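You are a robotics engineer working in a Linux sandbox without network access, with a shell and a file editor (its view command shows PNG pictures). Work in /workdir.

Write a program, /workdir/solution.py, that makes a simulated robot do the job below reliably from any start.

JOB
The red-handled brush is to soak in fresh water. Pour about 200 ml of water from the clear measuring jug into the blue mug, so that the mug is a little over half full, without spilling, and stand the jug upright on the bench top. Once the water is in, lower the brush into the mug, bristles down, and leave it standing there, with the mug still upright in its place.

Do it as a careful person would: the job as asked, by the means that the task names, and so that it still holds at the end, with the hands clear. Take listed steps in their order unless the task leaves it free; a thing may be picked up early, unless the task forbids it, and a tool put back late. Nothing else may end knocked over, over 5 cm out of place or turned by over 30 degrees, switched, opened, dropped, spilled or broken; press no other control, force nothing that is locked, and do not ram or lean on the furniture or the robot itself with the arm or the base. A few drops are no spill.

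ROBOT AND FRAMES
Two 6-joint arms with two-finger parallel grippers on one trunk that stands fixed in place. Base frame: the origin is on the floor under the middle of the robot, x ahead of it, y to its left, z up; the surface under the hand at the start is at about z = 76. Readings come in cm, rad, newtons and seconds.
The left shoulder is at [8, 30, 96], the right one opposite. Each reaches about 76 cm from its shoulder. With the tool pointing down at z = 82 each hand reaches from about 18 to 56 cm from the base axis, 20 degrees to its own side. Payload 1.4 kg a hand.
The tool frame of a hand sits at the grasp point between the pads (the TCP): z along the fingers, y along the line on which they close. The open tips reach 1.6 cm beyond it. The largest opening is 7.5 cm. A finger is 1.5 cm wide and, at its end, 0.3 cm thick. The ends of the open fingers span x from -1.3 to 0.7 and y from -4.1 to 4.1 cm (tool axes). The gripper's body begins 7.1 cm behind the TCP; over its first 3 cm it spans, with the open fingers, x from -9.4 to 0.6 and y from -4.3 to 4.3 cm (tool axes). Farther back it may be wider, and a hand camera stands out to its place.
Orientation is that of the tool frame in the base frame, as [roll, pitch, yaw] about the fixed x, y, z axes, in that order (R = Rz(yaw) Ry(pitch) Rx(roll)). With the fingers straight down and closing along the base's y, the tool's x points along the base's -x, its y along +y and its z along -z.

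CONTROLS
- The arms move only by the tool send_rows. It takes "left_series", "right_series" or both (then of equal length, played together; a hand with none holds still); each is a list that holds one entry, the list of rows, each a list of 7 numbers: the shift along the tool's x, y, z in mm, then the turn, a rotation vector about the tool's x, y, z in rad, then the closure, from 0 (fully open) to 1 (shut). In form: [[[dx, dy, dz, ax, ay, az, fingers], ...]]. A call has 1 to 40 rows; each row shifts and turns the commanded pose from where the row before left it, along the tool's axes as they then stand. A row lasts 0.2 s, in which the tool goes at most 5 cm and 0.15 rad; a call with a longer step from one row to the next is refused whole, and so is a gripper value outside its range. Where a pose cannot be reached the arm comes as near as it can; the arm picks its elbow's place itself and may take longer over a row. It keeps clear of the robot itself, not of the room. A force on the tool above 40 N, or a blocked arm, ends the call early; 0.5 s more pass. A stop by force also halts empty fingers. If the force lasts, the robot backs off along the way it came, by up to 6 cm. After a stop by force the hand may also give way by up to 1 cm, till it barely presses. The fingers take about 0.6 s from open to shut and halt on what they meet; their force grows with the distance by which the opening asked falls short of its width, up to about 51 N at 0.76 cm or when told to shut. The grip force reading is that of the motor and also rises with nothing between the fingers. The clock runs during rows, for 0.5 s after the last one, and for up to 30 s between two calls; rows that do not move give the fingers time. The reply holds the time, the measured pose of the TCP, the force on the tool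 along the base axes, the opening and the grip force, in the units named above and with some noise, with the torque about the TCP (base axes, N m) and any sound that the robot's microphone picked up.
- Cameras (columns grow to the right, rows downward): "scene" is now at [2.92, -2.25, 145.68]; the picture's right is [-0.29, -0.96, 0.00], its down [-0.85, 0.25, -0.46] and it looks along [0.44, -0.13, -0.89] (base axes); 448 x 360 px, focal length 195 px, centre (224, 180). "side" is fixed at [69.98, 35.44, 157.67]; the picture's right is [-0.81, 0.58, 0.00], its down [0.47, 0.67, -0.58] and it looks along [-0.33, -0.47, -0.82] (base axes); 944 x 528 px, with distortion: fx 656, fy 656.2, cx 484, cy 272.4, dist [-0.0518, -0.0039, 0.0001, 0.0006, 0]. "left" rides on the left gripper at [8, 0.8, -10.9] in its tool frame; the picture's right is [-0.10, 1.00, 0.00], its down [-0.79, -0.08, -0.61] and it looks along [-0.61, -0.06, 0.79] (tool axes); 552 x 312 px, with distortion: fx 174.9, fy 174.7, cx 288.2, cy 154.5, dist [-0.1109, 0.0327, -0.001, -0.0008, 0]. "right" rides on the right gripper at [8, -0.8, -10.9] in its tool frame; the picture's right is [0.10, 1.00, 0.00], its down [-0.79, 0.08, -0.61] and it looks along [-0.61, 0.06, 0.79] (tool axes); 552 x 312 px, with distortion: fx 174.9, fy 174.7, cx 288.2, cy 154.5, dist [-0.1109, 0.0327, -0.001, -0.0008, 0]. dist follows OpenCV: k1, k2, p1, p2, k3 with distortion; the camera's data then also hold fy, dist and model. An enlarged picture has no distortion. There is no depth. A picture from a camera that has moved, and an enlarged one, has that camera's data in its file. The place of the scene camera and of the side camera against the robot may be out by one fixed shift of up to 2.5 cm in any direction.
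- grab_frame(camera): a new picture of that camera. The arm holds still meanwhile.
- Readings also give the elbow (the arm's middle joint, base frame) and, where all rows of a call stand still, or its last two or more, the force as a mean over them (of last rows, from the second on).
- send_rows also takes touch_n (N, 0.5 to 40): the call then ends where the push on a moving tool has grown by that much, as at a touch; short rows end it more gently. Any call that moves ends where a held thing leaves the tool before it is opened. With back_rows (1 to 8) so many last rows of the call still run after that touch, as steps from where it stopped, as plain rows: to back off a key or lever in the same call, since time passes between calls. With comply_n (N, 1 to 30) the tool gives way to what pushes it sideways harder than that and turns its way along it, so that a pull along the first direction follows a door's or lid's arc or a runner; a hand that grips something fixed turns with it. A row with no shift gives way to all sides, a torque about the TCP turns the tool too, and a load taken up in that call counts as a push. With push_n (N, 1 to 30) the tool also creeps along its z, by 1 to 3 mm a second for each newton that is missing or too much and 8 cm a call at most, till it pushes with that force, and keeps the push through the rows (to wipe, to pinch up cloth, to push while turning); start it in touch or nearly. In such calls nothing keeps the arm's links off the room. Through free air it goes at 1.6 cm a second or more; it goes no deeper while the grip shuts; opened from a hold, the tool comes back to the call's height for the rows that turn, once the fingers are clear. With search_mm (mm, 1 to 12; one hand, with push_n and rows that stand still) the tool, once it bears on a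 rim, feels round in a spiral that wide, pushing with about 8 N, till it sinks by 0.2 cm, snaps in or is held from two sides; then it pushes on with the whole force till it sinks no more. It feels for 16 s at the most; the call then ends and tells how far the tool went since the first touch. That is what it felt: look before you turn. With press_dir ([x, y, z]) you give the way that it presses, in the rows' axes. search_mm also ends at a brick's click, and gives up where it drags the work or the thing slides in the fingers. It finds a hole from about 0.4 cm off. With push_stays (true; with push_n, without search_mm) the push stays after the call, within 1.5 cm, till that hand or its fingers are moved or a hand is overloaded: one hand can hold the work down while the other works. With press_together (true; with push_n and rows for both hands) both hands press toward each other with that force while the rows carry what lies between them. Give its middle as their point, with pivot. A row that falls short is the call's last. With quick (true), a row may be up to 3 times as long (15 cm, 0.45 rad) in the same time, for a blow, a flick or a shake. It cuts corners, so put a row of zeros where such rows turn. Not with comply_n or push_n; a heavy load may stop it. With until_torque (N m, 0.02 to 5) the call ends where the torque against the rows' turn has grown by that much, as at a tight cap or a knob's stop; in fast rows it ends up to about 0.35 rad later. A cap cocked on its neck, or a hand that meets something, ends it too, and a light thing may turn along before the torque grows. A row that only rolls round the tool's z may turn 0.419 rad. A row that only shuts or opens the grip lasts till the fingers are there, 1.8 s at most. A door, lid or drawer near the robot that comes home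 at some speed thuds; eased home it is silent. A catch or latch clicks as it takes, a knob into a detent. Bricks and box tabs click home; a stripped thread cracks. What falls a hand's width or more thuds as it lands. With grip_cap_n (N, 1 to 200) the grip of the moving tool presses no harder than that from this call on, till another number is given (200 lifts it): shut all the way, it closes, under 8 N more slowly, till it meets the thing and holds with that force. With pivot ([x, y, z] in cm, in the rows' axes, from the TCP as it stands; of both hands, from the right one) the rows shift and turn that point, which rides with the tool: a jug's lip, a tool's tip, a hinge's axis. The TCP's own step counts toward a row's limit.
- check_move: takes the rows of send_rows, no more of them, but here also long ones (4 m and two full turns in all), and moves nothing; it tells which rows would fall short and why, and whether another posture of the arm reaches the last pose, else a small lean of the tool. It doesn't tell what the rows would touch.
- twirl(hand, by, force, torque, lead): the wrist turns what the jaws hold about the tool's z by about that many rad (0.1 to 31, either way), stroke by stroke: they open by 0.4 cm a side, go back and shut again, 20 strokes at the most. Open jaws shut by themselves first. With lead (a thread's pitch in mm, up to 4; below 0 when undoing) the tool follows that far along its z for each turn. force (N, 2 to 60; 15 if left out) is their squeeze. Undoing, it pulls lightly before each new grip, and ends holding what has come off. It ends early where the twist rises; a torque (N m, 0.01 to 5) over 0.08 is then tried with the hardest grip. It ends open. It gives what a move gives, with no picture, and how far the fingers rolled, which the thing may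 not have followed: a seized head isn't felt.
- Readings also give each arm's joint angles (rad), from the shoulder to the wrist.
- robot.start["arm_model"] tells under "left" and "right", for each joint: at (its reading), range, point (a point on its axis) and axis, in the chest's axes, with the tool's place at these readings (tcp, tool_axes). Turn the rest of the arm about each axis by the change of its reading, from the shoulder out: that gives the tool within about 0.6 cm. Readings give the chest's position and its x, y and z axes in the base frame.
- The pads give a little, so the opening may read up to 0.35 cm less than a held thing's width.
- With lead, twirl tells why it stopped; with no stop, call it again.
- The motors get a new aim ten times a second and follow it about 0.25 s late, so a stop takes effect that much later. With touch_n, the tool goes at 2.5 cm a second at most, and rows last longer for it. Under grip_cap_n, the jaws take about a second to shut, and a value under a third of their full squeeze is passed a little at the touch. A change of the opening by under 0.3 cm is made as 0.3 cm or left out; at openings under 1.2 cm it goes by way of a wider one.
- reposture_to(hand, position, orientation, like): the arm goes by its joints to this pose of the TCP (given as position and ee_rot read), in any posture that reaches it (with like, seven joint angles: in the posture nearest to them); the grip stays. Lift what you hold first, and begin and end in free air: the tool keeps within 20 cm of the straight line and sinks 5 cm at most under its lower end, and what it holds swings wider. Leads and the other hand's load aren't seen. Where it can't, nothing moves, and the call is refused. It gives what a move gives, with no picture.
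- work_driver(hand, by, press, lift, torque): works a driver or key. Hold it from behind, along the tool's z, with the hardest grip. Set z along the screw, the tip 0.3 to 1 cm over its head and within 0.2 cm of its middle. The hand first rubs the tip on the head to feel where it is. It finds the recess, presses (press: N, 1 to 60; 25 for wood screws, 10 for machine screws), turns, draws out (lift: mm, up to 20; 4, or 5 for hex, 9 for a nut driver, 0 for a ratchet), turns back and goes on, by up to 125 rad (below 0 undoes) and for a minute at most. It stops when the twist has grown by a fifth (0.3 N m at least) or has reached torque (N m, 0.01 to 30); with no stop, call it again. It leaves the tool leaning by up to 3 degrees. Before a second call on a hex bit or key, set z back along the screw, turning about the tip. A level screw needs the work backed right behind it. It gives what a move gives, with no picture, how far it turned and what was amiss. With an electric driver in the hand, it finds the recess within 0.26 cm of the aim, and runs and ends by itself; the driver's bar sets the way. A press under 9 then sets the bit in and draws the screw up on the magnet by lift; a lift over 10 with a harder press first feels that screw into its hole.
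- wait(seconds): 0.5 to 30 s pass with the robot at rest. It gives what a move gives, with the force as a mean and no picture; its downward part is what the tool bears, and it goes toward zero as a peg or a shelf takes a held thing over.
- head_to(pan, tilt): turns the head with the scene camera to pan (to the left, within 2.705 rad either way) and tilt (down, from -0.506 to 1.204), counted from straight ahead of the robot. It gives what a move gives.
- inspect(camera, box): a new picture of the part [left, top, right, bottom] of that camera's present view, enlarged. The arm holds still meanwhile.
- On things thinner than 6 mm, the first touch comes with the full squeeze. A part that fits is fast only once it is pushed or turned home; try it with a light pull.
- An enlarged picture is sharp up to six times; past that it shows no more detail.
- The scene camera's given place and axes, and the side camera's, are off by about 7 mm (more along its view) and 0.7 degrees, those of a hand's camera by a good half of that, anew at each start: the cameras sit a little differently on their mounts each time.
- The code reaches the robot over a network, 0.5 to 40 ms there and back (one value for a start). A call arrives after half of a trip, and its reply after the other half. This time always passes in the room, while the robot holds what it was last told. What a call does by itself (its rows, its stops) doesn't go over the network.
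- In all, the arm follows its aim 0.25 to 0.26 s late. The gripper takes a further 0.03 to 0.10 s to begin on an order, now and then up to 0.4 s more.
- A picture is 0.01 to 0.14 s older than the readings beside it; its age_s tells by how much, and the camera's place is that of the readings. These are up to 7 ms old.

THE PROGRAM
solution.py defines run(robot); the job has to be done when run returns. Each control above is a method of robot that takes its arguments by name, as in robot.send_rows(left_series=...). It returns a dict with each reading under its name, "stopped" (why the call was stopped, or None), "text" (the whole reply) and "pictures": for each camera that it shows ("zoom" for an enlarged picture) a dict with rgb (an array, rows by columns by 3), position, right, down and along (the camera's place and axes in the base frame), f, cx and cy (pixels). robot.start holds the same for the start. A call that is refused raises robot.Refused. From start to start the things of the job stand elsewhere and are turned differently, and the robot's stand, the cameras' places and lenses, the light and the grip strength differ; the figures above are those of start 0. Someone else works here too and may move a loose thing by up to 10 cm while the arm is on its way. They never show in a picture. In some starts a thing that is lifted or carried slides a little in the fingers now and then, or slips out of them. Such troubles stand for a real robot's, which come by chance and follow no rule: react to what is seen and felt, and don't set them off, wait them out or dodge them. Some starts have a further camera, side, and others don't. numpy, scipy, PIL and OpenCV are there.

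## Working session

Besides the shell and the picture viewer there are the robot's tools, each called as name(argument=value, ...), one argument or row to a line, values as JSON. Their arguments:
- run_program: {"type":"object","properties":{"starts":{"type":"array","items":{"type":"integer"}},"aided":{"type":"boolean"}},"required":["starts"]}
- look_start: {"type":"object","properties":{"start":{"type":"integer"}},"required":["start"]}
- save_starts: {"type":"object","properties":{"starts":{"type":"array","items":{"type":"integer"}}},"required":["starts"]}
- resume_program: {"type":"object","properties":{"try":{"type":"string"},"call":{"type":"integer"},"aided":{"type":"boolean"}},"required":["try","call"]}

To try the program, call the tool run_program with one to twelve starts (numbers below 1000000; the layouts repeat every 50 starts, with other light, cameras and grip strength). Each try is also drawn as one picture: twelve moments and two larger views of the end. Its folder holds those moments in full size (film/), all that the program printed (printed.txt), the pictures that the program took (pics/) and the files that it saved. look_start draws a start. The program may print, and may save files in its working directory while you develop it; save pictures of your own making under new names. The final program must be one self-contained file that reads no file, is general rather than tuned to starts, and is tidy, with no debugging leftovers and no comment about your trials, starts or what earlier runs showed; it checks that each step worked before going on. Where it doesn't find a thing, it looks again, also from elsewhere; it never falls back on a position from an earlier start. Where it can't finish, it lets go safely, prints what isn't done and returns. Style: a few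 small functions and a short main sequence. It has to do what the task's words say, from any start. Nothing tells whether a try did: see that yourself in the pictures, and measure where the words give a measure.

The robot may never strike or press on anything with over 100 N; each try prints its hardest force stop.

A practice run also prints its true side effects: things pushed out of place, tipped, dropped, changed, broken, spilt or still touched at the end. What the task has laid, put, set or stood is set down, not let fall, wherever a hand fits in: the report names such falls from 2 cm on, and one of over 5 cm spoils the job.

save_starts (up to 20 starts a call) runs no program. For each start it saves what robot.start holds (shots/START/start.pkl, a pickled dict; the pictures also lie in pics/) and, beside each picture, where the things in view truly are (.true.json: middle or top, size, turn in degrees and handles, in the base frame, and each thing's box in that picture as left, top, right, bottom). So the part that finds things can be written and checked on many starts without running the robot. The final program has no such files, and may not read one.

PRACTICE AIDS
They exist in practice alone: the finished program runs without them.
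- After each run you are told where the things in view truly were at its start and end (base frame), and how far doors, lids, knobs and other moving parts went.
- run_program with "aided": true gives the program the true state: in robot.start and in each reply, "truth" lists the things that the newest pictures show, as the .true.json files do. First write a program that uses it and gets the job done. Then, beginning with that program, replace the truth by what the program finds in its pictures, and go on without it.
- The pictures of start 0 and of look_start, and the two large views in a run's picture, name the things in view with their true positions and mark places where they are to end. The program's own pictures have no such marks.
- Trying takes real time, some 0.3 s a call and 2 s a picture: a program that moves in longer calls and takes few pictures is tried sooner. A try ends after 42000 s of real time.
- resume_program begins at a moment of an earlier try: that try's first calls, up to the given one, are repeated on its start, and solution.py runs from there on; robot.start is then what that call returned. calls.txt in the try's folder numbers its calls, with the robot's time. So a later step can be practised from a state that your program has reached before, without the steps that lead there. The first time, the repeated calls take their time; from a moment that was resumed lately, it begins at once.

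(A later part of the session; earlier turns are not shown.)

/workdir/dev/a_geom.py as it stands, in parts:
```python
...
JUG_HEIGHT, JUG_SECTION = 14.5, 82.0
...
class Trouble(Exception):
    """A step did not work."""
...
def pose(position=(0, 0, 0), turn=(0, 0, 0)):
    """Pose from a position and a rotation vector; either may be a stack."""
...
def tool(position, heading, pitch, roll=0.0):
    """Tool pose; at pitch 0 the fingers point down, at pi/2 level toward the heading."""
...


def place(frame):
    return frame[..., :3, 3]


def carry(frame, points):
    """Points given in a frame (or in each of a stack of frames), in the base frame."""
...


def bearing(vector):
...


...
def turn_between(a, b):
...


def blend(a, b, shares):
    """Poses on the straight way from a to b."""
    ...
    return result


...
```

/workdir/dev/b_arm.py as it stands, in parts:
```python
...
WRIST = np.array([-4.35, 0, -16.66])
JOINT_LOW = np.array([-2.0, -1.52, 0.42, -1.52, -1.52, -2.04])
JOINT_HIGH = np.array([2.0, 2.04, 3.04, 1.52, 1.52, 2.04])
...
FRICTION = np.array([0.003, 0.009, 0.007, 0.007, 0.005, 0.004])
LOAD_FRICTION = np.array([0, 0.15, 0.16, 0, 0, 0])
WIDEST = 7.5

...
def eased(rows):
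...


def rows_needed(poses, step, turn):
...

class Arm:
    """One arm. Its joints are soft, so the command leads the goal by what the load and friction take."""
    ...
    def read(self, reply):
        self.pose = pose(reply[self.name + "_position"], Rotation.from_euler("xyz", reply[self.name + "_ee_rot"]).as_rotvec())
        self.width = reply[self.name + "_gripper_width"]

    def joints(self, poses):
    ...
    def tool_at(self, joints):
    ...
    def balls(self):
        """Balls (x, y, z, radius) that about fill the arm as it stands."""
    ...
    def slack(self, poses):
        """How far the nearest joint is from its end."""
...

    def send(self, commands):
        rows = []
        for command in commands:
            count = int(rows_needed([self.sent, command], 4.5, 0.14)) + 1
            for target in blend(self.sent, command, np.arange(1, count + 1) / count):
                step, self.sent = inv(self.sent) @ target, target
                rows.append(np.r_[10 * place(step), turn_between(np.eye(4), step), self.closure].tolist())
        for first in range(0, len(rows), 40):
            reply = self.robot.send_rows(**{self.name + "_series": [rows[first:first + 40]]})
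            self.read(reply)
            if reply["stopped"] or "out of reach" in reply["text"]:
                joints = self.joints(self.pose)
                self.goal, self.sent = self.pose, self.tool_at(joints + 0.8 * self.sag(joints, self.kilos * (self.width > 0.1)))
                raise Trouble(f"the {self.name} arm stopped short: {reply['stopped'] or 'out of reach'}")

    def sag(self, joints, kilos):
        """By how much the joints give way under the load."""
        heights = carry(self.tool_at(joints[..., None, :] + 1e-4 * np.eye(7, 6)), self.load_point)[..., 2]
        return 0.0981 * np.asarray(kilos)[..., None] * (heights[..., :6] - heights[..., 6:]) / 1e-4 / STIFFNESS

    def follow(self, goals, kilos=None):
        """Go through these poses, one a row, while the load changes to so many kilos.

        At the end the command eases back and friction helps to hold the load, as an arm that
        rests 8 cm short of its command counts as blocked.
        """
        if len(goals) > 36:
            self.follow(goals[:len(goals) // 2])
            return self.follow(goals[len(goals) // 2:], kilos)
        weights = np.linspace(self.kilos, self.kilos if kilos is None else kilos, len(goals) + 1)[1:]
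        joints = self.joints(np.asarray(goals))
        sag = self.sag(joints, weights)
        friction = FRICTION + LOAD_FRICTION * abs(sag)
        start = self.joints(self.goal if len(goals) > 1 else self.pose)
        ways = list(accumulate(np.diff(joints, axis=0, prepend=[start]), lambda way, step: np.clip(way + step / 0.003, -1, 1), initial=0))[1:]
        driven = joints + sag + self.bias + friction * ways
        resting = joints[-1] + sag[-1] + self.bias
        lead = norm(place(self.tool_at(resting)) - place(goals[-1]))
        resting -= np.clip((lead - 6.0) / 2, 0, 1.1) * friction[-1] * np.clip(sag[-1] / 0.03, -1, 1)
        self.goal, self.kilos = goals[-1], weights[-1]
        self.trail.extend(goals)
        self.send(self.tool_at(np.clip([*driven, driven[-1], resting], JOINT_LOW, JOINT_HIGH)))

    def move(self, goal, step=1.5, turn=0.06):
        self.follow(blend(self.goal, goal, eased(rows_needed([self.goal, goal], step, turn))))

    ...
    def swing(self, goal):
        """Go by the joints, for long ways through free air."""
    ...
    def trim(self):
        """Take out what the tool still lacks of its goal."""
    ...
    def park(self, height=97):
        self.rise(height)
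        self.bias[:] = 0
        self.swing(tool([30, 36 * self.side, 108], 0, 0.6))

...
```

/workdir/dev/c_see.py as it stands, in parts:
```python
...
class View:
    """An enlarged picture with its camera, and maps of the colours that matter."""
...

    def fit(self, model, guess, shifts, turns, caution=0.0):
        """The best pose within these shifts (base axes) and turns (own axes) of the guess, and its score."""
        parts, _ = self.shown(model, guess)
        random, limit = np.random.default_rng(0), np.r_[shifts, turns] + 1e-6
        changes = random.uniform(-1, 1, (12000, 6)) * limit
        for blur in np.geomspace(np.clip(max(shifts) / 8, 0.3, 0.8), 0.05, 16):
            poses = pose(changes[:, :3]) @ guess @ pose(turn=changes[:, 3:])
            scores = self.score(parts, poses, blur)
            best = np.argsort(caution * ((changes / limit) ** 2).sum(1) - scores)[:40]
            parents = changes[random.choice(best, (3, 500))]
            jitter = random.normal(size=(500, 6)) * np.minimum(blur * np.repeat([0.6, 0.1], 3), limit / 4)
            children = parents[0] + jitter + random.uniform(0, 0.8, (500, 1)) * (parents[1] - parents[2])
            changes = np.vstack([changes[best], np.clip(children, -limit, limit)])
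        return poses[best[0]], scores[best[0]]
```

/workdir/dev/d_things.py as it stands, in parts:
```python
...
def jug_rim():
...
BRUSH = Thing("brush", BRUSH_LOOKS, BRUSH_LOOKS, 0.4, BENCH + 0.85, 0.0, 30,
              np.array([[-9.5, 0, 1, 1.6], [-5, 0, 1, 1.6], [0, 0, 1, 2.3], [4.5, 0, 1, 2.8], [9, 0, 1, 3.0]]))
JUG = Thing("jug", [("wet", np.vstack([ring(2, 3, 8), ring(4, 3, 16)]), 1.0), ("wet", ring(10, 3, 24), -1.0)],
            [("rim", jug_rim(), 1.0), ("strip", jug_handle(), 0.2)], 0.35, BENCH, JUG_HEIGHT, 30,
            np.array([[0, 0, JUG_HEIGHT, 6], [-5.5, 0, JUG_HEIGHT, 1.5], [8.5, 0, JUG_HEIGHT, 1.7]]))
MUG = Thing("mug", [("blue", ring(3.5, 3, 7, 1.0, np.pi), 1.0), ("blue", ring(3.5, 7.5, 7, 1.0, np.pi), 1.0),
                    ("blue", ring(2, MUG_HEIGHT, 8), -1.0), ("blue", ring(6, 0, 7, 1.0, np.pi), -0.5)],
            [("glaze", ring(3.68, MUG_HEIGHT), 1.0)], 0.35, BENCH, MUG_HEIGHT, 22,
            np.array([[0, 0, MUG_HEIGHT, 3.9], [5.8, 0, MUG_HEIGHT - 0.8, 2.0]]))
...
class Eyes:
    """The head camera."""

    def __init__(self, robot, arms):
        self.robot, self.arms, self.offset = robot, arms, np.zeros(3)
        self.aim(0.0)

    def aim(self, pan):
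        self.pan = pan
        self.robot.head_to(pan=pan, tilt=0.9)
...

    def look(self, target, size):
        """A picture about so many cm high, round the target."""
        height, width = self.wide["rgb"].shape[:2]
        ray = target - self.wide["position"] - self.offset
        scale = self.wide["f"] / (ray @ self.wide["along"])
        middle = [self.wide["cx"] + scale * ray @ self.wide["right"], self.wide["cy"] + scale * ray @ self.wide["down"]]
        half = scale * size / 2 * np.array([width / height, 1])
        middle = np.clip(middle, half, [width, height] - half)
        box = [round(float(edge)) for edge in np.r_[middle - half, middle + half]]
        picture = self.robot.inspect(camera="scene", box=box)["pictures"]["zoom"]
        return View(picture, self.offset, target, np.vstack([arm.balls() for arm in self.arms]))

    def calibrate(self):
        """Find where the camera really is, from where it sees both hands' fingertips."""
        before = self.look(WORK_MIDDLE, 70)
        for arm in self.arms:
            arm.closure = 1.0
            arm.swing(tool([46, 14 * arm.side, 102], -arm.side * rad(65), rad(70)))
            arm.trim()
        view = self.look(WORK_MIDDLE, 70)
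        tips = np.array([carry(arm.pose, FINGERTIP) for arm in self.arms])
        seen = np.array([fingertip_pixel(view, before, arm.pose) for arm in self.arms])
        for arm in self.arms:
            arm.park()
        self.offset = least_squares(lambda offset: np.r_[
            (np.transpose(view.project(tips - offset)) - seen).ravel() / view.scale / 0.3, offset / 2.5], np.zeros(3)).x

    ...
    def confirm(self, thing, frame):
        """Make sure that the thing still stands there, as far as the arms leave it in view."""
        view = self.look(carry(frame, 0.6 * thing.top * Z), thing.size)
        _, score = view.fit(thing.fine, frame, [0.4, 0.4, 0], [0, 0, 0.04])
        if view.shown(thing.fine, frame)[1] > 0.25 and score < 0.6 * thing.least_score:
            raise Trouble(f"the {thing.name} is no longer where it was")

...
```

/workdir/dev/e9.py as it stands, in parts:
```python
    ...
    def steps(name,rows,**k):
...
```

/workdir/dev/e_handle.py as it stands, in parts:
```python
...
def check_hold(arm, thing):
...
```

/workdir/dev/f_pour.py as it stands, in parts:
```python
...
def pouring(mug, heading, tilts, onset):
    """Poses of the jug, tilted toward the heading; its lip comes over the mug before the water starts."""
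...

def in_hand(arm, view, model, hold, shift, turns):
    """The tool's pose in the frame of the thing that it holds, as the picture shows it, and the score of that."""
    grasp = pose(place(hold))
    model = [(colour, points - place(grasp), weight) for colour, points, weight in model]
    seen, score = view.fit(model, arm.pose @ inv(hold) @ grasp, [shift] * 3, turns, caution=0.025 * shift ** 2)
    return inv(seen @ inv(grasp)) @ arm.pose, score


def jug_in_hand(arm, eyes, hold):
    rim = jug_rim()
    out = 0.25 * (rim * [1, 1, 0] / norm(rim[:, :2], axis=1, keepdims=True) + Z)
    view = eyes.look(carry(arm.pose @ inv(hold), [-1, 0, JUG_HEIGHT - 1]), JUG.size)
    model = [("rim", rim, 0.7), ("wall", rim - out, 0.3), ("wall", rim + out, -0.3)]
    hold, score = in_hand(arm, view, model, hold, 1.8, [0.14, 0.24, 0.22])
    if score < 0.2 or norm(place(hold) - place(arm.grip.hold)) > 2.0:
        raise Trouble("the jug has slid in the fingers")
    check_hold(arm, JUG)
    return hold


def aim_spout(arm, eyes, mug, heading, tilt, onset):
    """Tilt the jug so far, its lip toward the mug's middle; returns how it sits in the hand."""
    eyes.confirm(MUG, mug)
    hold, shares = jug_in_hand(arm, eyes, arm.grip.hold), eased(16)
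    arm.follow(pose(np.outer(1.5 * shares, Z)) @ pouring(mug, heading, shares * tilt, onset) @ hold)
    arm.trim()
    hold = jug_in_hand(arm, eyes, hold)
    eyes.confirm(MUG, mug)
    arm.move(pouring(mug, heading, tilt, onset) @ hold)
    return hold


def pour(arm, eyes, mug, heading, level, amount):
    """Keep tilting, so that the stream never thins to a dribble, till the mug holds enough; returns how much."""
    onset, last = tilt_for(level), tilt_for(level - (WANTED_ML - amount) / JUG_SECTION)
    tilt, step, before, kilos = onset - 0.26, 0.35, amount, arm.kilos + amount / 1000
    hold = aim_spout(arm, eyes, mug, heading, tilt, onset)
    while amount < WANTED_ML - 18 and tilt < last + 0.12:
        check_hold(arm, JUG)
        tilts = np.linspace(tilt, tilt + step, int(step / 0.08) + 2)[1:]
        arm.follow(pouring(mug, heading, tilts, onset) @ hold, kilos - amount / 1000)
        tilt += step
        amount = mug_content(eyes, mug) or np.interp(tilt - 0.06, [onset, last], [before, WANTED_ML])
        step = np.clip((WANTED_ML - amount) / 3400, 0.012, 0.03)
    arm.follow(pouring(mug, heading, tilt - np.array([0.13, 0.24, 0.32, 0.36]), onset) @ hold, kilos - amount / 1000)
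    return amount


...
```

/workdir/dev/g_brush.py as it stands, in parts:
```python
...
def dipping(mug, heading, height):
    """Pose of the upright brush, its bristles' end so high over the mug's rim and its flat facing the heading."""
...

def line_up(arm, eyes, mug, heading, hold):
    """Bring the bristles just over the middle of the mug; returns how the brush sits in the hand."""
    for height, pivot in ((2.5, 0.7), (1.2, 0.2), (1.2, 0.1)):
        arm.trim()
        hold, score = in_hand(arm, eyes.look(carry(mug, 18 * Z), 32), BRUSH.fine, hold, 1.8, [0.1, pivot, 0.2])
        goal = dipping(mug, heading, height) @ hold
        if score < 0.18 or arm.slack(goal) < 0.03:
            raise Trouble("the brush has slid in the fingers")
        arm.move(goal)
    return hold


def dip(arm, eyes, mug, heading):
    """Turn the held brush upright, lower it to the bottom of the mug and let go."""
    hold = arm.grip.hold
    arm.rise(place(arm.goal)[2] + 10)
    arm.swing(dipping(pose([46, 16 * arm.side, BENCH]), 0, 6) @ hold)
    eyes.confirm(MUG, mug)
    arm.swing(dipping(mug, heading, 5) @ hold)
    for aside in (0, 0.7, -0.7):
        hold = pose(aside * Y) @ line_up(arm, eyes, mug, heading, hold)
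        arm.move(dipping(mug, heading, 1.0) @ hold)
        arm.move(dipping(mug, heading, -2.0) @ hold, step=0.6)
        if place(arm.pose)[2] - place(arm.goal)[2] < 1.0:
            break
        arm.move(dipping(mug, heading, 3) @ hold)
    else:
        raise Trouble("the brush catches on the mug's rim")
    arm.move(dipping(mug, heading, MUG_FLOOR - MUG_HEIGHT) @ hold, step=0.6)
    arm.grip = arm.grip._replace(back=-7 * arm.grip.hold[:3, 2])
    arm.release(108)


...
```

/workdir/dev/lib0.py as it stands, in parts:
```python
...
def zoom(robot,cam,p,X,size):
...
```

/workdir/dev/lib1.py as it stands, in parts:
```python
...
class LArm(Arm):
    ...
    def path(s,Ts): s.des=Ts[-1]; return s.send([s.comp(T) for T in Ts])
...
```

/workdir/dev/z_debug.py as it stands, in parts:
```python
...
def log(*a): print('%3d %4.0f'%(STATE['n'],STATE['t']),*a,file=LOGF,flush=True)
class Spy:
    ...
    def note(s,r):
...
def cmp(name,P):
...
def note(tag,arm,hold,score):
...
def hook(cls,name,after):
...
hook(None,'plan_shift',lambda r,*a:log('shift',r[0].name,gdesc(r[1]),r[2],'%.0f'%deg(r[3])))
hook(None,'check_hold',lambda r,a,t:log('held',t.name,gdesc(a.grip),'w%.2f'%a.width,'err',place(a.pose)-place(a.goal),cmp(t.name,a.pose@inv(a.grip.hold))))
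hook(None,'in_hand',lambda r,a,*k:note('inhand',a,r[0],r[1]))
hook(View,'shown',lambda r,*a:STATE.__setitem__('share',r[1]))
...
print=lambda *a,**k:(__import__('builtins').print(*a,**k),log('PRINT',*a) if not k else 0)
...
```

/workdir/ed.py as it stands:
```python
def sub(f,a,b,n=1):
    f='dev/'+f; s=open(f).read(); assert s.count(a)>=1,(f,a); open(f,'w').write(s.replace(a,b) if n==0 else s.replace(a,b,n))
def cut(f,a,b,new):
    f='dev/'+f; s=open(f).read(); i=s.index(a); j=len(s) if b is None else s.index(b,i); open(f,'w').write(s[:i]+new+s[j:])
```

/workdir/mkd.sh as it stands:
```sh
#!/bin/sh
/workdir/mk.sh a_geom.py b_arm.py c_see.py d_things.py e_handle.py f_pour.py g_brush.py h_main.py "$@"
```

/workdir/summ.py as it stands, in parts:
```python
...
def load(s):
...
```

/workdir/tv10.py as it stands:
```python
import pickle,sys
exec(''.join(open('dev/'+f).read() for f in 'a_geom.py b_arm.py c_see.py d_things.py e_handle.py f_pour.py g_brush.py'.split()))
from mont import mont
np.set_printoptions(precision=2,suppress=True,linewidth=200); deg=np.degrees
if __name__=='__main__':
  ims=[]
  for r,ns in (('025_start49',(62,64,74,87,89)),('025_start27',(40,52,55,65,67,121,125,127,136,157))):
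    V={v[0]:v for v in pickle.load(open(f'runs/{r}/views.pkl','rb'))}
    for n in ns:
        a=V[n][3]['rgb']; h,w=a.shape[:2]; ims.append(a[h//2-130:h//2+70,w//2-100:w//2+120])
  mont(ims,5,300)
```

```bash
cd /workdir; cp -r dev dev_bak2; python - <<'EOF'
from ed import *
# ---- arm
sub('b_arm.py',"WIDEST = 7.5","WIDEST, MOST_LEAD = 7.5, 6.3")
sub('b_arm.py',"""        self.width = reply[self.name + "_gripper_width"]
""","""        self.width, self.angles = reply[self.name + "_gripper_width"], reply[self.name + "_joint angles"]
""")
cut('b_arm.py',"    def send(self","    def sag(",'''    def order(self, control, command, **arguments):
        """Run a control that ends at this command."""
        try:
            reply = control(**arguments)
        except self.robot.Refused as refusal:
            self.goal = self.pose
            raise Trouble(f"the {self.name} arm refused a move: {refusal}") from refusal
        self.read(reply)
        self.sent = command
        if reply["stopped"] or "out of reach" in reply["text"]:
            joints = self.joints(self.pose)
            self.goal, self.sent = self.pose, self.tool_at(joints + 0.8 * self.sag(joints, self.kilos * (self.width > 0.1)))
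            raise Trouble(f"the {self.name} arm stopped short: {reply['stopped'] or 'out of reach'}")

    def send(self, commands):
        way = [self.sent]
        for command in commands:
            count = int(rows_needed([way[-1], command], 4.5, 0.14)) + 1
            way.extend(blend(way[-1], command, np.arange(1, count + 1) / count))
        for first in range(0, len(way) - 1, 40):
            part = np.array(way[first:first + 41])
            rows = [np.r_[10 * place(step), turn_between(np.eye(4), step), self.closure].tolist() for step in inv(part[:-1]) @ part[1:]]
            self.order(self.robot.send_rows, part[-1], **{self.name + "_series": [rows]})

    def step_to(self, command):
        self.order(self.robot.reposture_to, command, hand=self.name, position=place(command).tolist(), like=self.angles,
                   orientation=Rotation.from_matrix(command[:3, :3]).as_euler("xyz").tolist())

''')
cut('b_arm.py',"    def follow(","    def move(",'''    def follow(self, goals, kilos=None):
        """Go through these poses, one a row, while the load changes to so many kilos.

        Rows that end 8 cm short of their command count as blocked, so where the load takes
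        a long lead, the last part of the way is made in single steps.
        """
        if len(goals) > 36:
            self.follow(goals[:len(goals) // 2])
            return self.follow(goals[len(goals) // 2:], kilos)
        weights = np.linspace(self.kilos, self.kilos if kilos is None else kilos, len(goals) + 1)[1:]
        joints = self.joints(np.asarray(goals))
        sag = self.sag(joints, weights)
        start = self.joints(self.goal if len(goals) > 1 else self.pose)
        ways = list(accumulate(np.diff(joints, axis=0, prepend=[start]), lambda way, step: np.clip(way + step / 0.003, -1, 1), initial=0))[1:]
        commands = self.tool_at(np.clip(joints + sag + self.bias + (FRICTION + LOAD_FRICTION * abs(sag)) * ways, JOINT_LOW, JOINT_HIGH))
        smooth = 1 + np.flatnonzero(norm(place(commands) - place(np.asarray(goals)), axis=1) < MOST_LEAD).max(initial=-1)
        self.goal, self.kilos = goals[-1], weights[-1]
        self.trail.extend(goals)
        if smooth:
            self.send([*commands[:smooth], commands[smooth - 1]])
        for command in commands[smooth:]:
            self.step_to(command)

''')
sub('b_arm.py',"self.swing(tool([30, 36 * self.side, 108], 0, 0.6))","self.swing(tool([30, 34 * self.side, 108], -0.85 * self.side, 0.85))")
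# ---- view
sub('c_see.py','''    def fit(self, model, guess, shifts, turns, caution=0.0):
        """The best pose within these shifts (base axes) and turns (own axes) of the guess, and its score."""''','''    def fit(self, model, guess, shifts, turns=(0, 0, 0), caution=0.0, axes=(X, Y, Z)):
        """The best pose within these shifts (along the axes) and turns (own axes) of the guess, and its score."""''')
sub('c_see.py',"pose(changes[:, :3]) @ guess","pose(changes[:, :3] @ axes) @ guess")
cut('d_things.py',"    def look(self","    def calibrate",'''    def zoom(self, camera, wide, target, size):
        """An enlarged picture about so many cm high, round the target."""
        height, width = wide["rgb"].shape[:2]
        ray = target - wide["position"]
        scale = wide["f"] / (ray @ wide["along"])
        half = scale * size / 2 * np.array([width / height, 1])
        middle = np.clip([wide["cx"] + scale * ray @ wide["right"], wide["cy"] + scale * ray @ wide["down"]], half, [width, height] - half)
        box = [round(float(edge)) for edge in np.r_[middle - half, middle + half]]
        return self.robot.inspect(camera=camera, box=box)["pictures"]["zoom"]

    def look(self, target, size):
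        picture = self.zoom("scene", self.wide, target - self.offset, size)
        return View(picture, self.offset, target, np.vstack([arm.balls() for arm in self.arms]))

    def look_across(self, arm, mug):
        """The mug as the other, parked hand sees it; the mug itself tells how that camera is aimed."""
        camera, target = next(other.name for other in self.arms if other is not arm), carry(mug, 12 * Z)
        picture = self.zoom(camera, self.robot.grab_frame(camera=camera)["pictures"][camera], target, 28)
        view, axes = View(picture, 0, target), [picture[axis] for axis in ("right", "down", "along")]
        seen, _ = view.fit(MUG.rough, pose(place(mug), bearing(target - view.eye) * Z), [8, 8, 0], axes=axes)
        seen, score = view.fit(MUG.fine, seen, [1.8, 1.8, 0], axes=axes)
        return View(picture, place(mug) - place(seen), target, arm.balls()) if score > 0.2 else None

''')
sub('d_things.py','"""The head camera."""','"""The head camera, and the hands\' cameras for a second view."""')
# ---- in hand
cut('f_pour.py',"def in_hand(","def pour(",'''def in_hand(arm, view, model, hold, shift, turns):
    """The pose of the thing that the arm holds, as the picture shows it, and the score of that."""
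    grasp = pose(place(hold))
    model = [(colour, points - place(grasp), weight) for colour, points, weight in model]
    seen, score = view.fit(model, arm.pose @ inv(hold) @ grasp, [shift] * 3, turns, caution=0.015 * shift ** 2)
    return seen @ inv(grasp), score


def set_depth(view, across, model, frame):
    """Shift a pose along the first view's line of sight to where the second view shows the model."""
    ray = carry(frame, model[0][1].mean(0)) - view.eye
    seen, score = across.fit(model, frame, [3.5, 0, 0], caution=0.15, axes=[ray / norm(ray), Y, Z])
    return seen if score > 0.25 else frame


def jug_in_hand(arm, eyes, hold, mug=None):
    """The tool's pose in the jug's frame; over the mug, as two cameras see it."""
    rim = jug_rim()
    out = 0.25 * (rim * [1, 1, 0] / norm(rim[:, :2], axis=1, keepdims=True) + Z)
    view = eyes.look(carry(arm.pose @ inv(hold), [-1, 0, JUG_HEIGHT - 1]), JUG.size)
    jug, score = in_hand(arm, view, [("rim", rim, 0.7), ("wall", rim - out, 0.3), ("wall", rim + out, -0.3)], hold, 1.8, [0.14, 0.24, 0.22])
    check_hold(arm, JUG)
    if score < 0.2:
        raise Trouble("the jug has slid in the fingers")
    across = mug is not None and eyes.look_across(arm, mug)
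    if across:
        jug = set_depth(view, across, [("rim", rim[rim[:, 0] < 0], 1.0)], jug)
    return inv(jug) @ arm.pose


def aim_spout(arm, eyes, mug, heading, tilt, onset):
    """Tilt the jug so far, its lip toward the mug's middle; returns how it sits in the hand."""
    eyes.confirm(MUG, mug)
    hold, shares = jug_in_hand(arm, eyes, arm.grip.hold), eased(13)
    arm.follow(pose(np.outer(1.5 * shares, Z)) @ pouring(mug, heading, shares * tilt, onset) @ hold)
    arm.trim()
    hold = jug_in_hand(arm, eyes, hold, mug)
    eyes.confirm(MUG, mug)
    arm.move(pouring(mug, heading, tilt, onset) @ hold, step=0.8)
    return hold


''')
sub('f_pour.py',"np.array([0.13, 0.24, 0.32, 0.36])","np.array([0.14, 0.26, 0.36])")
cut('g_brush.py',"def line_up(","def dip(",'''def bristle_edges(brush, eye):
    """Model of the bristles' two sides as they show from this place."""
    across = np.cross(X, carry(inv(brush), eye))
    across /= norm(across)
    half, line = abs(across) @ [0, 2.7, 0.8], np.outer(np.linspace(7.2, 10.4, 8), X)
    return [("dark", np.vstack([line + (half + margin) * across, line - (half + margin) * across]), weight)
            for margin, weight in ((-0.35, 1.0), (0.5, -1.0))]


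def line_up(arm, eyes, mug, heading):
    """Bring the bristles just over the middle of the mug; returns how the brush sits in the hand."""
    for height in (2.5, 1.2):
        arm.trim()
        view, across = eyes.look(carry(mug, 18 * Z), 32), eyes.look_across(arm, mug)
        brush, score = in_hand(arm, view, BRUSH.fine, arm.grip.hold, 2.8, [0.1, 0.6, 0.05])
        if across:
            brush = set_depth(view, across, bristle_edges(brush, across.eye), brush)
        hold = inv(brush) @ arm.pose
        goal = dipping(mug, heading, height) @ hold
        if score < 0.18 or arm.slack(goal) < 0.03:
            raise Trouble("the brush has slid in the fingers")
        arm.move(goal)
    return hold


''')
sub('g_brush.py',"line_up(arm, eyes, mug, heading, hold)","line_up(arm, eyes, mug, heading)")
sub('g_brush.py',"dipping(mug, heading, 5) @ hold)","dipping(mug, heading, 4.5) @ hold)")
sub('d_things.py',"score < 0.6 * thing.least_score","score < 0.35 * thing.least_score")
# ---- debug
sub('z_debug.py',"hook(None,'in_hand',lambda r,a,*k:note('inhand',a,r[0],r[1]))","""hook(None,'in_hand',lambda r,a,*k:note('inhand',a,inv(r[0])@a.pose,r[1]) or STATE.__setitem__('arm',a))
def sd(r,v,ac,m,f):
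    a=STATE['arm']; name='brush' if abs(a.grip.hold[2,3])<3 else 'jug'
    DATA[-1].update(across=ac.picture,eye=ac.eye,head=v.eye,frame=f,balls=a.balls(),hview=v.picture)
    log('depth','s%.2f share %.2f'%(STATE['score'],STATE['share']),place(r)-place(f),cmp(name,r))
hook(None,'set_depth',sd)
hook(Eyes,'look_across',lambda r,e,a,m:log('across s%.2f'%STATE['score'],None if r is None else r.eye-r.picture['position']))""")
sub('z_debug.py',"hook(None,'check_hold',lambda r,a,t:log(","hook(None,'check_hold',lambda r,a,t:None if a.grip.widths[1]-a.grip.widths[0]<.2 else log(")
EOF
./mkd.sh z_debug.py; python - <<'EOF'
from tv10 import *
class R: start=pickle.load(open('shots/0/start.pkl','rb'))
for n in ('left','right'):
    a=Arm(R,n); P=tool([30,34*a.side,108],-.85*a.side,.85); print(a.joints(P),a.slack(P),carry(P,WRIST),carry(P,[8,0,-10.9]))
EOF
```

```text
[ 0.57 -0.24  1.73  1.48 -0.84  1.34] 0.04260759737288078 [ 23.63  41.25 122.26] [ 21.11  44.12 109.18]
[-0.57 -0.24  1.73  1.48  0.84 -1.34] 0.04260759737288078 [ 23.63 -41.25 122.26] [ 21.11 -44.12 109.18]
```

```bash
cd /workdir; python - <<'EOF'
from tv10 import *
class R: start=pickle.load(open('shots/0/start.pkl','rb'))
a=Arm(R,'right')
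for p,h,t in (([32,-35,105],.8,.95),([33,-36,106],.75,.95),([32,-35,104],.75,.9)):
    P=tool(p,h,t); c=carry(P,[8,-.8,-10.9]); print(a.joints(P),a.slack(P).round(2),carry(P,WRIST),c)
    for m in ((42,-9),(42,10),(55,0),(72,-9),(72,10)):
        d=(np.array([*m,88])-c)@P[:3,:3]; ax=np.array([[.1,1,0],[-.79,.08,-.61],[-.61,.06,.79]])@d; print('   ',m,deg(np.arctan2(ax[:2],ax[2])).round(),norm(d).round(),end='')
    print()
EOF
python - <<'EOF'
import sys; sys.path.insert(0,'/workdir')
import os; os.chdir('/workdir')
from ed import *
sub('b_arm.py',"tool([30, 34 * self.side, 108], -0.85 * self.side, 0.85)","tool([32, 35 * self.side, 105], -0.75 * self.side, 0.92)")
EOF
cd /workdir; ./mkd.sh z_debug.py
```

```text
[-0.61 -0.23  1.9   1.26  0.93 -1.3 ] 0.26 [ 24.32 -42.91 118.23] [ 23.15 -45.26 104.83]
    (42, -9) [ 15. -24.] 44.0    (42, 10) [ 24. -17.] 61.0    (55, 0) [  7. -18.] 58.0    (72, -9) [-11. -19.] 63.0    (72, 10) [  0. -15.] 76.0
[-0.62 -0.21  1.84  1.24  0.92 -1.23] 0.28 [ 24.94 -43.51 119.23] [ 23.65 -45.8  105.83]
    (42, -9) [ 19. -25.] 45.0    (42, 10) [ 27. -18.] 61.0    (55, 0) [ 11. -19.] 58.0    (72, -9) [ -8. -19.] 63.0    (72, 10) [  4. -15.] 76.0
[-0.58 -0.27  1.95  1.17  0.86 -1.19] 0.35 [ 24.43 -42.05 117.76] [ 22.66 -44.8  104.51]
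    (42, -9) [ 17. -21.] 44.0    (42, 10) [ 25. -14.] 60.0    (55, 0) [  9. -15.] 58.0    (72, -9) [ -9. -15.] 63.0    (72, 10) [  2. -11.] 76.0
```

run_program(
  starts=[48,0,7],
  aided=true,
)

```text
start 48: the program ran to its end; ended at 359 s after 292 calls; force stops 0; side effects: none; picture: runs/029_start48/film.png
truly, at the start (base frame, cm): measuring jug middle [51.3, -18.3, 83.2], turned -141.0 degrees; mug middle [60.2, 2.4, 80.7], turned -74.0 degrees; wooden bench top top [78.0, 30.0, 76.0], turned -90.0 degrees; dusting brush middle [61.4, 13.5, 76.8], turned -177.0 degrees; insulating tape middle [64.0, -40.0, 76.9], turned -90.0 degrees; right bench drawer middle [55.4, -6.0, 63.6], slid to 0.0 (shut 0.0, open 34.0)
truly, at the end (base frame, cm): measuring jug middle [56.9, -23.3, 83.2], turned -103.0 degrees; mug middle [60.2, 2.4, 80.7], turned -74.0 degrees; wooden bench top top [78.0, 30.0, 76.0], turned -90.0 degrees; dusting brush middle [60.9, 3.8, 87.7], turned -30.0 degrees; insulating tape middle [64.0, -40.0, 76.9], turned -90.0 degrees
truly, parts that move: right bench drawer slides from 0 (shut) to 340 (open) mm: 0 at the start, 0 to 0 on the way, 0 at the end; black speed dial turns from 0 (shut) to 135 (open) degrees: 0 at the start, 0 to 0 on the way, 0 at the end; tilt ratchet turns from 0 (shut) to 20 (open) degrees: -0 at the start, -0 to -0 on the way, -0 at the end; neck bracket turns from 0 (shut) to 35 (open) degrees: -0 at the start, -0 to -0 on the way, -0 at the end; motor shaft turns from 0 (shut) to 360 (open) degrees: 0 at the start, 0 to 0 on the way, 0 at the end; left bench drawer slides from 0 (shut) to 340 (open) mm: 0 at the start, 0 to 0 on the way, 0 at the end
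Step failed: the right arm stopped short: out of reach.
Step failed: the right arm stopped short: out of reach.
The mug holds about 211 ml and the jug stands on the bench.
The brush stands in the mug.

start 0: the program ran to its end; ended at 236 s after 189 calls; force stops 0; side effects: none; picture: runs/029_start0/film.png
truly, at the start (base frame, cm): measuring jug middle [48.2, -16.4, 83.2], turned 23.0 degrees; mug middle [58.1, 1.5, 80.7], turned -159.0 degrees; wooden bench top top [73.0, 25.0, 76.0], turned -90.0 degrees; dusting brush middle [53.0, 12.0, 76.8], turned -180.0 degrees; insulating tape middle [59.0, -45.0, 76.9], turned -90.0 degrees; right bench drawer middle [50.4, -11.0, 63.6], slid to 0.0 (shut 0.0, open 34.0); left bench drawer middle [50.4, 61.0, 63.6], slid to 0.0 (shut 0.0, open 34.0); swing knob middle [76.5, 51.5, 95.5], slid to 0.0 (shut 0.0, open 0.8); white fan head middle [80.5, 44.0, 92.0], turned -152.0 degrees; white guard nut middle [80.5, 44.0, 84.6], turned -152.0 degrees; rear fan guard middle [80.5, 44.0, 80.9], turned -152.0 degrees; motor shaft middle [80.5, 44.0, 80.6], turned to 0.0 degrees (shut 0.0, open 360.0); black speed dial middle [84.0, 26.5, 91.8], turned to 0.0 degrees (shut 0.0, open 135.0)
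truly, at the end (base frame, cm): measuring jug middle [61.7, -18.8, 83.2], turned -59.0 degrees; mug middle [58.1, 1.6, 80.7], turned -159.0 degrees; wooden bench top top [73.0, 25.0, 76.0], turned -90.0 degrees; dusting brush middle [57.5, 3.5, 86.8], turned -30.0 degrees; insulating tape middle [59.0, -45.0, 76.9], turned -90.0 degrees
truly, parts that move: right bench drawer slides from 0 (shut) to 340 (open) mm: 0 at the start, 0 to 0 on the way, 0 at the end; left bench drawer slides from 0 (shut) to 340 (open) mm: 0 at the start, 0 to 0 on the way, 0 at the end; swing knob slides from 0 (shut) to 8 (open) mm: 0 at the start, 0 to 0 on the way, 0 at the end; motor shaft turns from 0 (shut) to 360 (open) degrees: 0 at the start, 0 to 0 on the way, 0 at the end; black speed dial turns from 0 (shut) to 135 (open) degrees: 0 at the start, 0 to 0 on the way, 0 at the end; neck bracket turns from 0 (shut) to 35 (open) degrees: -0 at the start, -0 to -0 on the way, -0 at the end
The mug holds about 215 ml and the jug stands on the bench.
The brush stands in the mug.

start 7: the program ran to its end; ended at 183 s after 204 calls; force stops 0; side effects: none; picture: runs/029_start7/film.png
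truly, at the start (base frame, cm): measuring jug middle [48.4, -25.9, 83.2], turned -142.0 degrees; mug middle [69.9, 8.8, 80.7], turned 171.0 degrees; wooden bench top top [78.0, 30.0, 76.0], turned -90.0 degrees; dusting brush middle [53.1, 5.2, 76.8], turned -75.0 degrees; insulating tape middle [64.0, -40.0, 76.9], turned -90.0 degrees; right bench drawer middle [55.4, -6.0, 63.6], slid to 0.0 (shut 0.0, open 34.0)
truly, at the end (base frame, cm): measuring jug middle [60.9, -23.3, 83.2], turned -63.0 degrees; mug middle [70.1, 8.8, 80.7], turned 173.0 degrees; wooden bench top top [78.0, 30.0, 76.0], turned -90.0 degrees; dusting brush middle [53.1, 5.2, 76.8], turned -75.0 degrees; insulating tape middle [64.0, -40.0, 76.9], turned -90.0 degrees
truly, parts that move: right bench drawer slides from 0 (shut) to 340 (open) mm: 0 at the start, 0 to 0 on the way, 0 at the end; black speed dial turns from 0 (shut) to 135 (open) degrees: 0 at the start, 0 to 0 on the way, 0 at the end
Step failed: the right arm stopped short: stopped in row 5 (right hand): the arm was blocked; the commanded pose is now the measured one.
Step failed: the mug is out of reach.
Step failed: the mug is out of reach.
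Step failed: the mug is out of reach.
Step failed: the mug is out of reach.
Step failed: the mug is out of reach.
Step failed: the mug is out of reach.
Step failed: the mug is out of reach.
Step failed: the mug is out of reach.
Step failed: the mug is out of reach.
Step failed: the mug is out of reach.
Step failed: the mug is out of reach.
Step failed: the mug is out of reach.
Not done: pouring 200 ml into the mug and standing the jug on the bench; the brush is not in the mug.
```

```bash
cd /workdir; for s in 48 0 7; do echo == $s; grep "inhand\|depth\|across\| ml \|down err\|TROUBLE\|STOP\|END" runs/029_start$s/log.txt | sed 's/true-est pt//; s/ err \[[^]]*\]//' | cut -c1-130 | head -34; done
```

```text
== 48
 19   29 mug 0 ml t 28.8 
 45   62 inhand s0.44 w0.96 tilt 5.4 lead 6.6  [ 1.1 -0.3 -1.7] rot [ 1. -0.  2.] tilt 5 rel [  3.3 -11.5   5.1]
 67   78 inhand s0.43 w0.96 tilt 34.3 lead 9.4  [ 1.6 -0.2 -1.8] rot [-0.  0.  2.] tilt 34 rel [ 1.7 -2.8  7.7]
 69   78 across s0.37 [-0.1 -0.1 -1.6]
 69   78 depth s0.66 share 1.00 [ 2.2 -0.  -1.9]  [-0.6 -0.   0.2] rot [-0.  0.  2.] tilt 34
 81   87 mug 0 ml t 86.9 tilt 54.9 lip [-0.9 -0.1  4.4] lead 7.1
 83   88 mug 313 ml t 87.8 tilt 55.9 lip [-0.8 -0.   4.3] lead 6.6
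 98  115 mug 68 ml t 115.2 
114  140 inhand s0.47 w0.96 tilt 4.2 lead 6.0  [ 1.2 -0.3 -1.5] rot [-0.  0.  2.] tilt 4 rel [  3.6 -11.5   5.8]
136  156 inhand s0.42 w0.96 tilt 37.3 lead 8.0  [ 1.6 -0.1 -1.9] rot [ 1.  0. -0.] tilt 37 rel [ 1.6 -2.4  6.8]
138  156 across s0.37 [-0.1 -0.1 -1.6]
138  156 depth s0.60 share 1.00 [ 2.1 -0.  -1.9]  [-0.2  0.   0. ] rot [-2.  1. -0.] tilt 37
146  162 mug 0 ml t 162.5 tilt 56.9 lip [-0.6  0.1  3.8] lead 6.5
148  164 mug 307 ml t 163.6 tilt 58.3 lip [-0.3  0.3  3.9] lead 5.8
162  188 mug 134 ml t 188.0 
178  212 inhand s0.48 w0.96 tilt 4.1 lead 5.3  [ 1.5 -0.2 -1.7] rot [-0.  0.  1.] tilt 4 rel [  3.8 -11.4   6. ]
200  228 inhand s0.40 w0.96 tilt 40.5 lead 6.6  [ 1.8 -0.1 -1.9] rot [-1. -0. -0.] tilt 41 rel [ 1.8 -2.4  6.2]
202  228 across s0.35 [-0.1 -0.1 -1.6]
202  228 depth s0.64 share 1.00 [ 2.1 -0.  -1.8]  [-0.2 -0.1 -0. ] rot [-1. -0. -0.] tilt 41
210  235 mug 165 ml t 234.6 tilt 60.9 lip [-0.2 -0.2  3.4] lead 5.5
212  236 mug 200 ml t 235.7 tilt 61.6 lip [-0.1 -0.1  3.3] lead 4.9
226  260 mug 211 ml t 260.1 
226  260 PRINT The mug holds about 211 ml and the jug stands on the bench.
276  336 across s0.56 [-1.5  1.4  0.2]
276  336 inhand s0.28 w3.02 tilt 87.0 lead 0.8  [ 0.7  0.2 -0.7] rot [-0.  0. -0.] tilt 88 rel [-0.9 -0.   3.1]
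276  336 depth s0.01 share 1.00 [0. 0. 0.]  [ 0.7  0.2 -0.7] rot [-0.  0. -0.] tilt 88
281  339 across s0.55 [-1.5  1.4  0.3]
281  339 inhand s0.25 w3.02 tilt 89.4 lead 0.4  [ 0.9  0.1 -1. ] rot [ 0.  1. -0.] tilt 91 rel [1.1 0.5 1.9]
281  339 depth s0.01 share 1.00 [0. 0. 0.]  [ 0.9  0.1 -1. ] rot [ 0.  1. -0.] tilt 91
284  344    down z 101.1 {'mug': [60.2, 2.4, 80.7], 'dusting brush': [60.8, 4.4, 93.6]}
285  348    down z 94.2 {'mug': [60.2, 2.4, 80.7], 'dusting brush': [60.8, 4.1, 87.7]}
292  358 END lead 7.1 {'jug': ([56.9, -23.3, 83.2], 0), 'mug': ([60.2, 2.4, 80.7], 0), 'brush': ([60.9, 3.8, 87.7], 90)}
== 0
 19   29 mug 0 ml t 28.9 
 43   68 mug 0 ml t 67.8 
 62   91 inhand s0.39 w0.97 tilt 3.0 lead 6.6  [ 1.4  0.1 -1.3] rot [-4.  1.  1.] tilt 2 rel [  2.7 -11.6   7.8]
 84  107 inhand s0.45 w0.97 tilt 33.5 lead 6.3  [ 1.9  0.1 -1.7] rot [-1.  1. -2.] tilt 33 rel [ 1.6 -2.5  6. ]
 86  107 across s0.29 [-0.2 -0.2 -2.8]
 86  107 depth s0.21 share 0.91 [0. 0. 0.]  [ 2.4  0.2 -1.7] rot [-4.  1. -2.] tilt 33
 97  115 mug 0 ml t 114.7 tilt 53.0 lip [ 2.1 -1.1  2.4] lead 7.0
 99  116 mug 0 ml t 115.6 tilt 54.7 lip [ 1.9 -1.2  2.2] lead 6.9
101  116 mug 0 ml t 116.5 tilt 57.1 lip [ 2.1 -1.2  2. ] lead 6.9
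103  117 mug 98 ml t 117.4 tilt 58.7 lip [ 1.8 -1.3  2.1] lead 6.7
105  118 mug 144 ml t 118.5 tilt 59.8 lip [ 2.  -1.1  2.5] lead 6.0
107  120 mug 171 ml t 119.6 tilt 60.7 lip [ 1.6 -1.3  2.5] lead 5.7
109  121 mug 204 ml t 120.7 tilt 61.6 lip [ 1.6 -1.3  2.6] lead 5.1
123  142 mug 215 ml t 142.3 
123  142 PRINT The mug holds about 215 ml and the jug stands on the bench.
173  213 across s0.55 [ 0.4 -0.4 -0.3]
173  213 inhand s0.45 w2.99 tilt 87.6 lead 0.7  [ 1.  -0.1 -1.3] rot [ 0.  2. -0.] tilt 90 rel [ 0.3 -0.4  2.5]
173  213 depth s0.06 share 1.00 [0. 0. 0.]  [ 1.  -0.1 -1.3] rot [-0.  2. -0.] tilt 90
178  216 across s0.54 [ 0.4 -0.4 -0.2]
178  216 inhand s0.47 w2.99 tilt 90.4 lead 0.5  [ 1.4 -0.1 -1.5] rot [-0.  2. -0.] tilt 93 rel [ 1.3 -0.4  1.4]
178  216 depth s0.04 share 1.00 [0. 0. 0.]  [ 1.4 -0.1 -1.5] rot [-0.  2. -0.] tilt 93
179  218    down z 103.7 {'mug': [58.1, 1.5, 80.7], 'dusting brush': [61.0, 2.1, 96.1]}
181  221    down z 100.5 {'mug': [58.1, 1.5, 80.7], 'dusting brush': [61.0, 2.1, 92.9]}
182  225    down z 93.6 {'mug': [58.1, 1.6, 80.7], 'dusting brush': [61.0, 1.8, 87.7]}
189  236 END lead 7.1 {'jug': ([61.7, -18.8, 83.2], 0), 'mug': ([58.1, 1.6, 80.7], 0), 'brush': ([57.5, 3.5, 86.8], 115)}
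== 7
 19   29 mug 0 ml t 28.7 
 43   65 mug 0 ml t 64.8 
 69   95 inhand s0.33 w0.97 tilt 6.3 lead 8.4  [ 0.6 -0.  -1. ] rot [-1. -0.  1.] tilt 7 rel [  2.5 -11.6   5.7]
 91  111 inhand s0.36 w0.97 tilt 34.9 lead 10.4  [ 0.8  0.1 -1.1] rot [-2.  1.  2.] tilt 34 rel [ 1.2 -2.   5. ]
 93  111 across s0.21 [ 1.8  1.7 -1.1]
 93  111 depth s0.33 share 1.00 [ 1.7  0.1 -1.3]  [-0.8  0.   0.2] rot [-2.  1.  2.] tilt 34
103  118 mug 0 ml t 117.8 tilt 51.8 lip [-1.5 -0.2  4.1] lead 7.7
105  119 mug 0 ml t 118.7 tilt 53.9 lip [-1.4 -0.2  3.7] lead 7.6
107  120 mug 0 ml t 119.6 tilt 55.9 lip [-1.2 -0.2  3.5] lead 7.2
109  120 mug 308 ml t 120.5 tilt 57.6 lip [-1.4 -0.3  3.3] lead 7.0
110  123 STOPPED stopped in row 5 (right hand): the arm was blocked; the commanded pose is now the measured one
125  147 mug 0 ml t 146.7 
125  147 TROUBLE in plan_pour the mug is out of reach s0.51 share 1.20
132  150 mug 0 ml t 149.8 
132  150 TROUBLE in plan_pour the mug is out of reach s0.51 share 1.20
139  153 mug 0 ml t 152.8 
139  153 TROUBLE in plan_pour the mug is out of reach s0.51 share 1.20
146  156 mug 0 ml t 155.8 
146  156 TROUBLE in plan_pour the mug is out of reach s0.52 share 1.20
153  159 mug 0 ml t 158.9 
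153  159 TROUBLE in plan_pour the mug is out of reach s0.51 share 1.20
160  162 mug 0 ml t 161.9 
160  162 TROUBLE in plan_pour the mug is out of reach s0.51 share 1.20
167  165 mug 0 ml t 165.0 
167  165 TROUBLE in plan_pour the mug is out of reach s0.51 share 1.20
174  168 mug 0 ml t 168.1 
174  168 TROUBLE in plan_pour the mug is out of reach s0.51 share 1.20
181  171 mug 0 ml t 171.1 
181  171 TROUBLE in plan_pour the mug is out of reach s0.52 share 1.20
188  174 mug 0 ml t 174.1 
188  174 TROUBLE in plan_pour the mug is out of reach s0.51 share 1.20
195  177 mug 0 ml t 177.1 
195  177 TROUBLE in plan_pour the mug is out of reach s0.51 share 1.20
202  180 mug 0 ml t 180.1 
```

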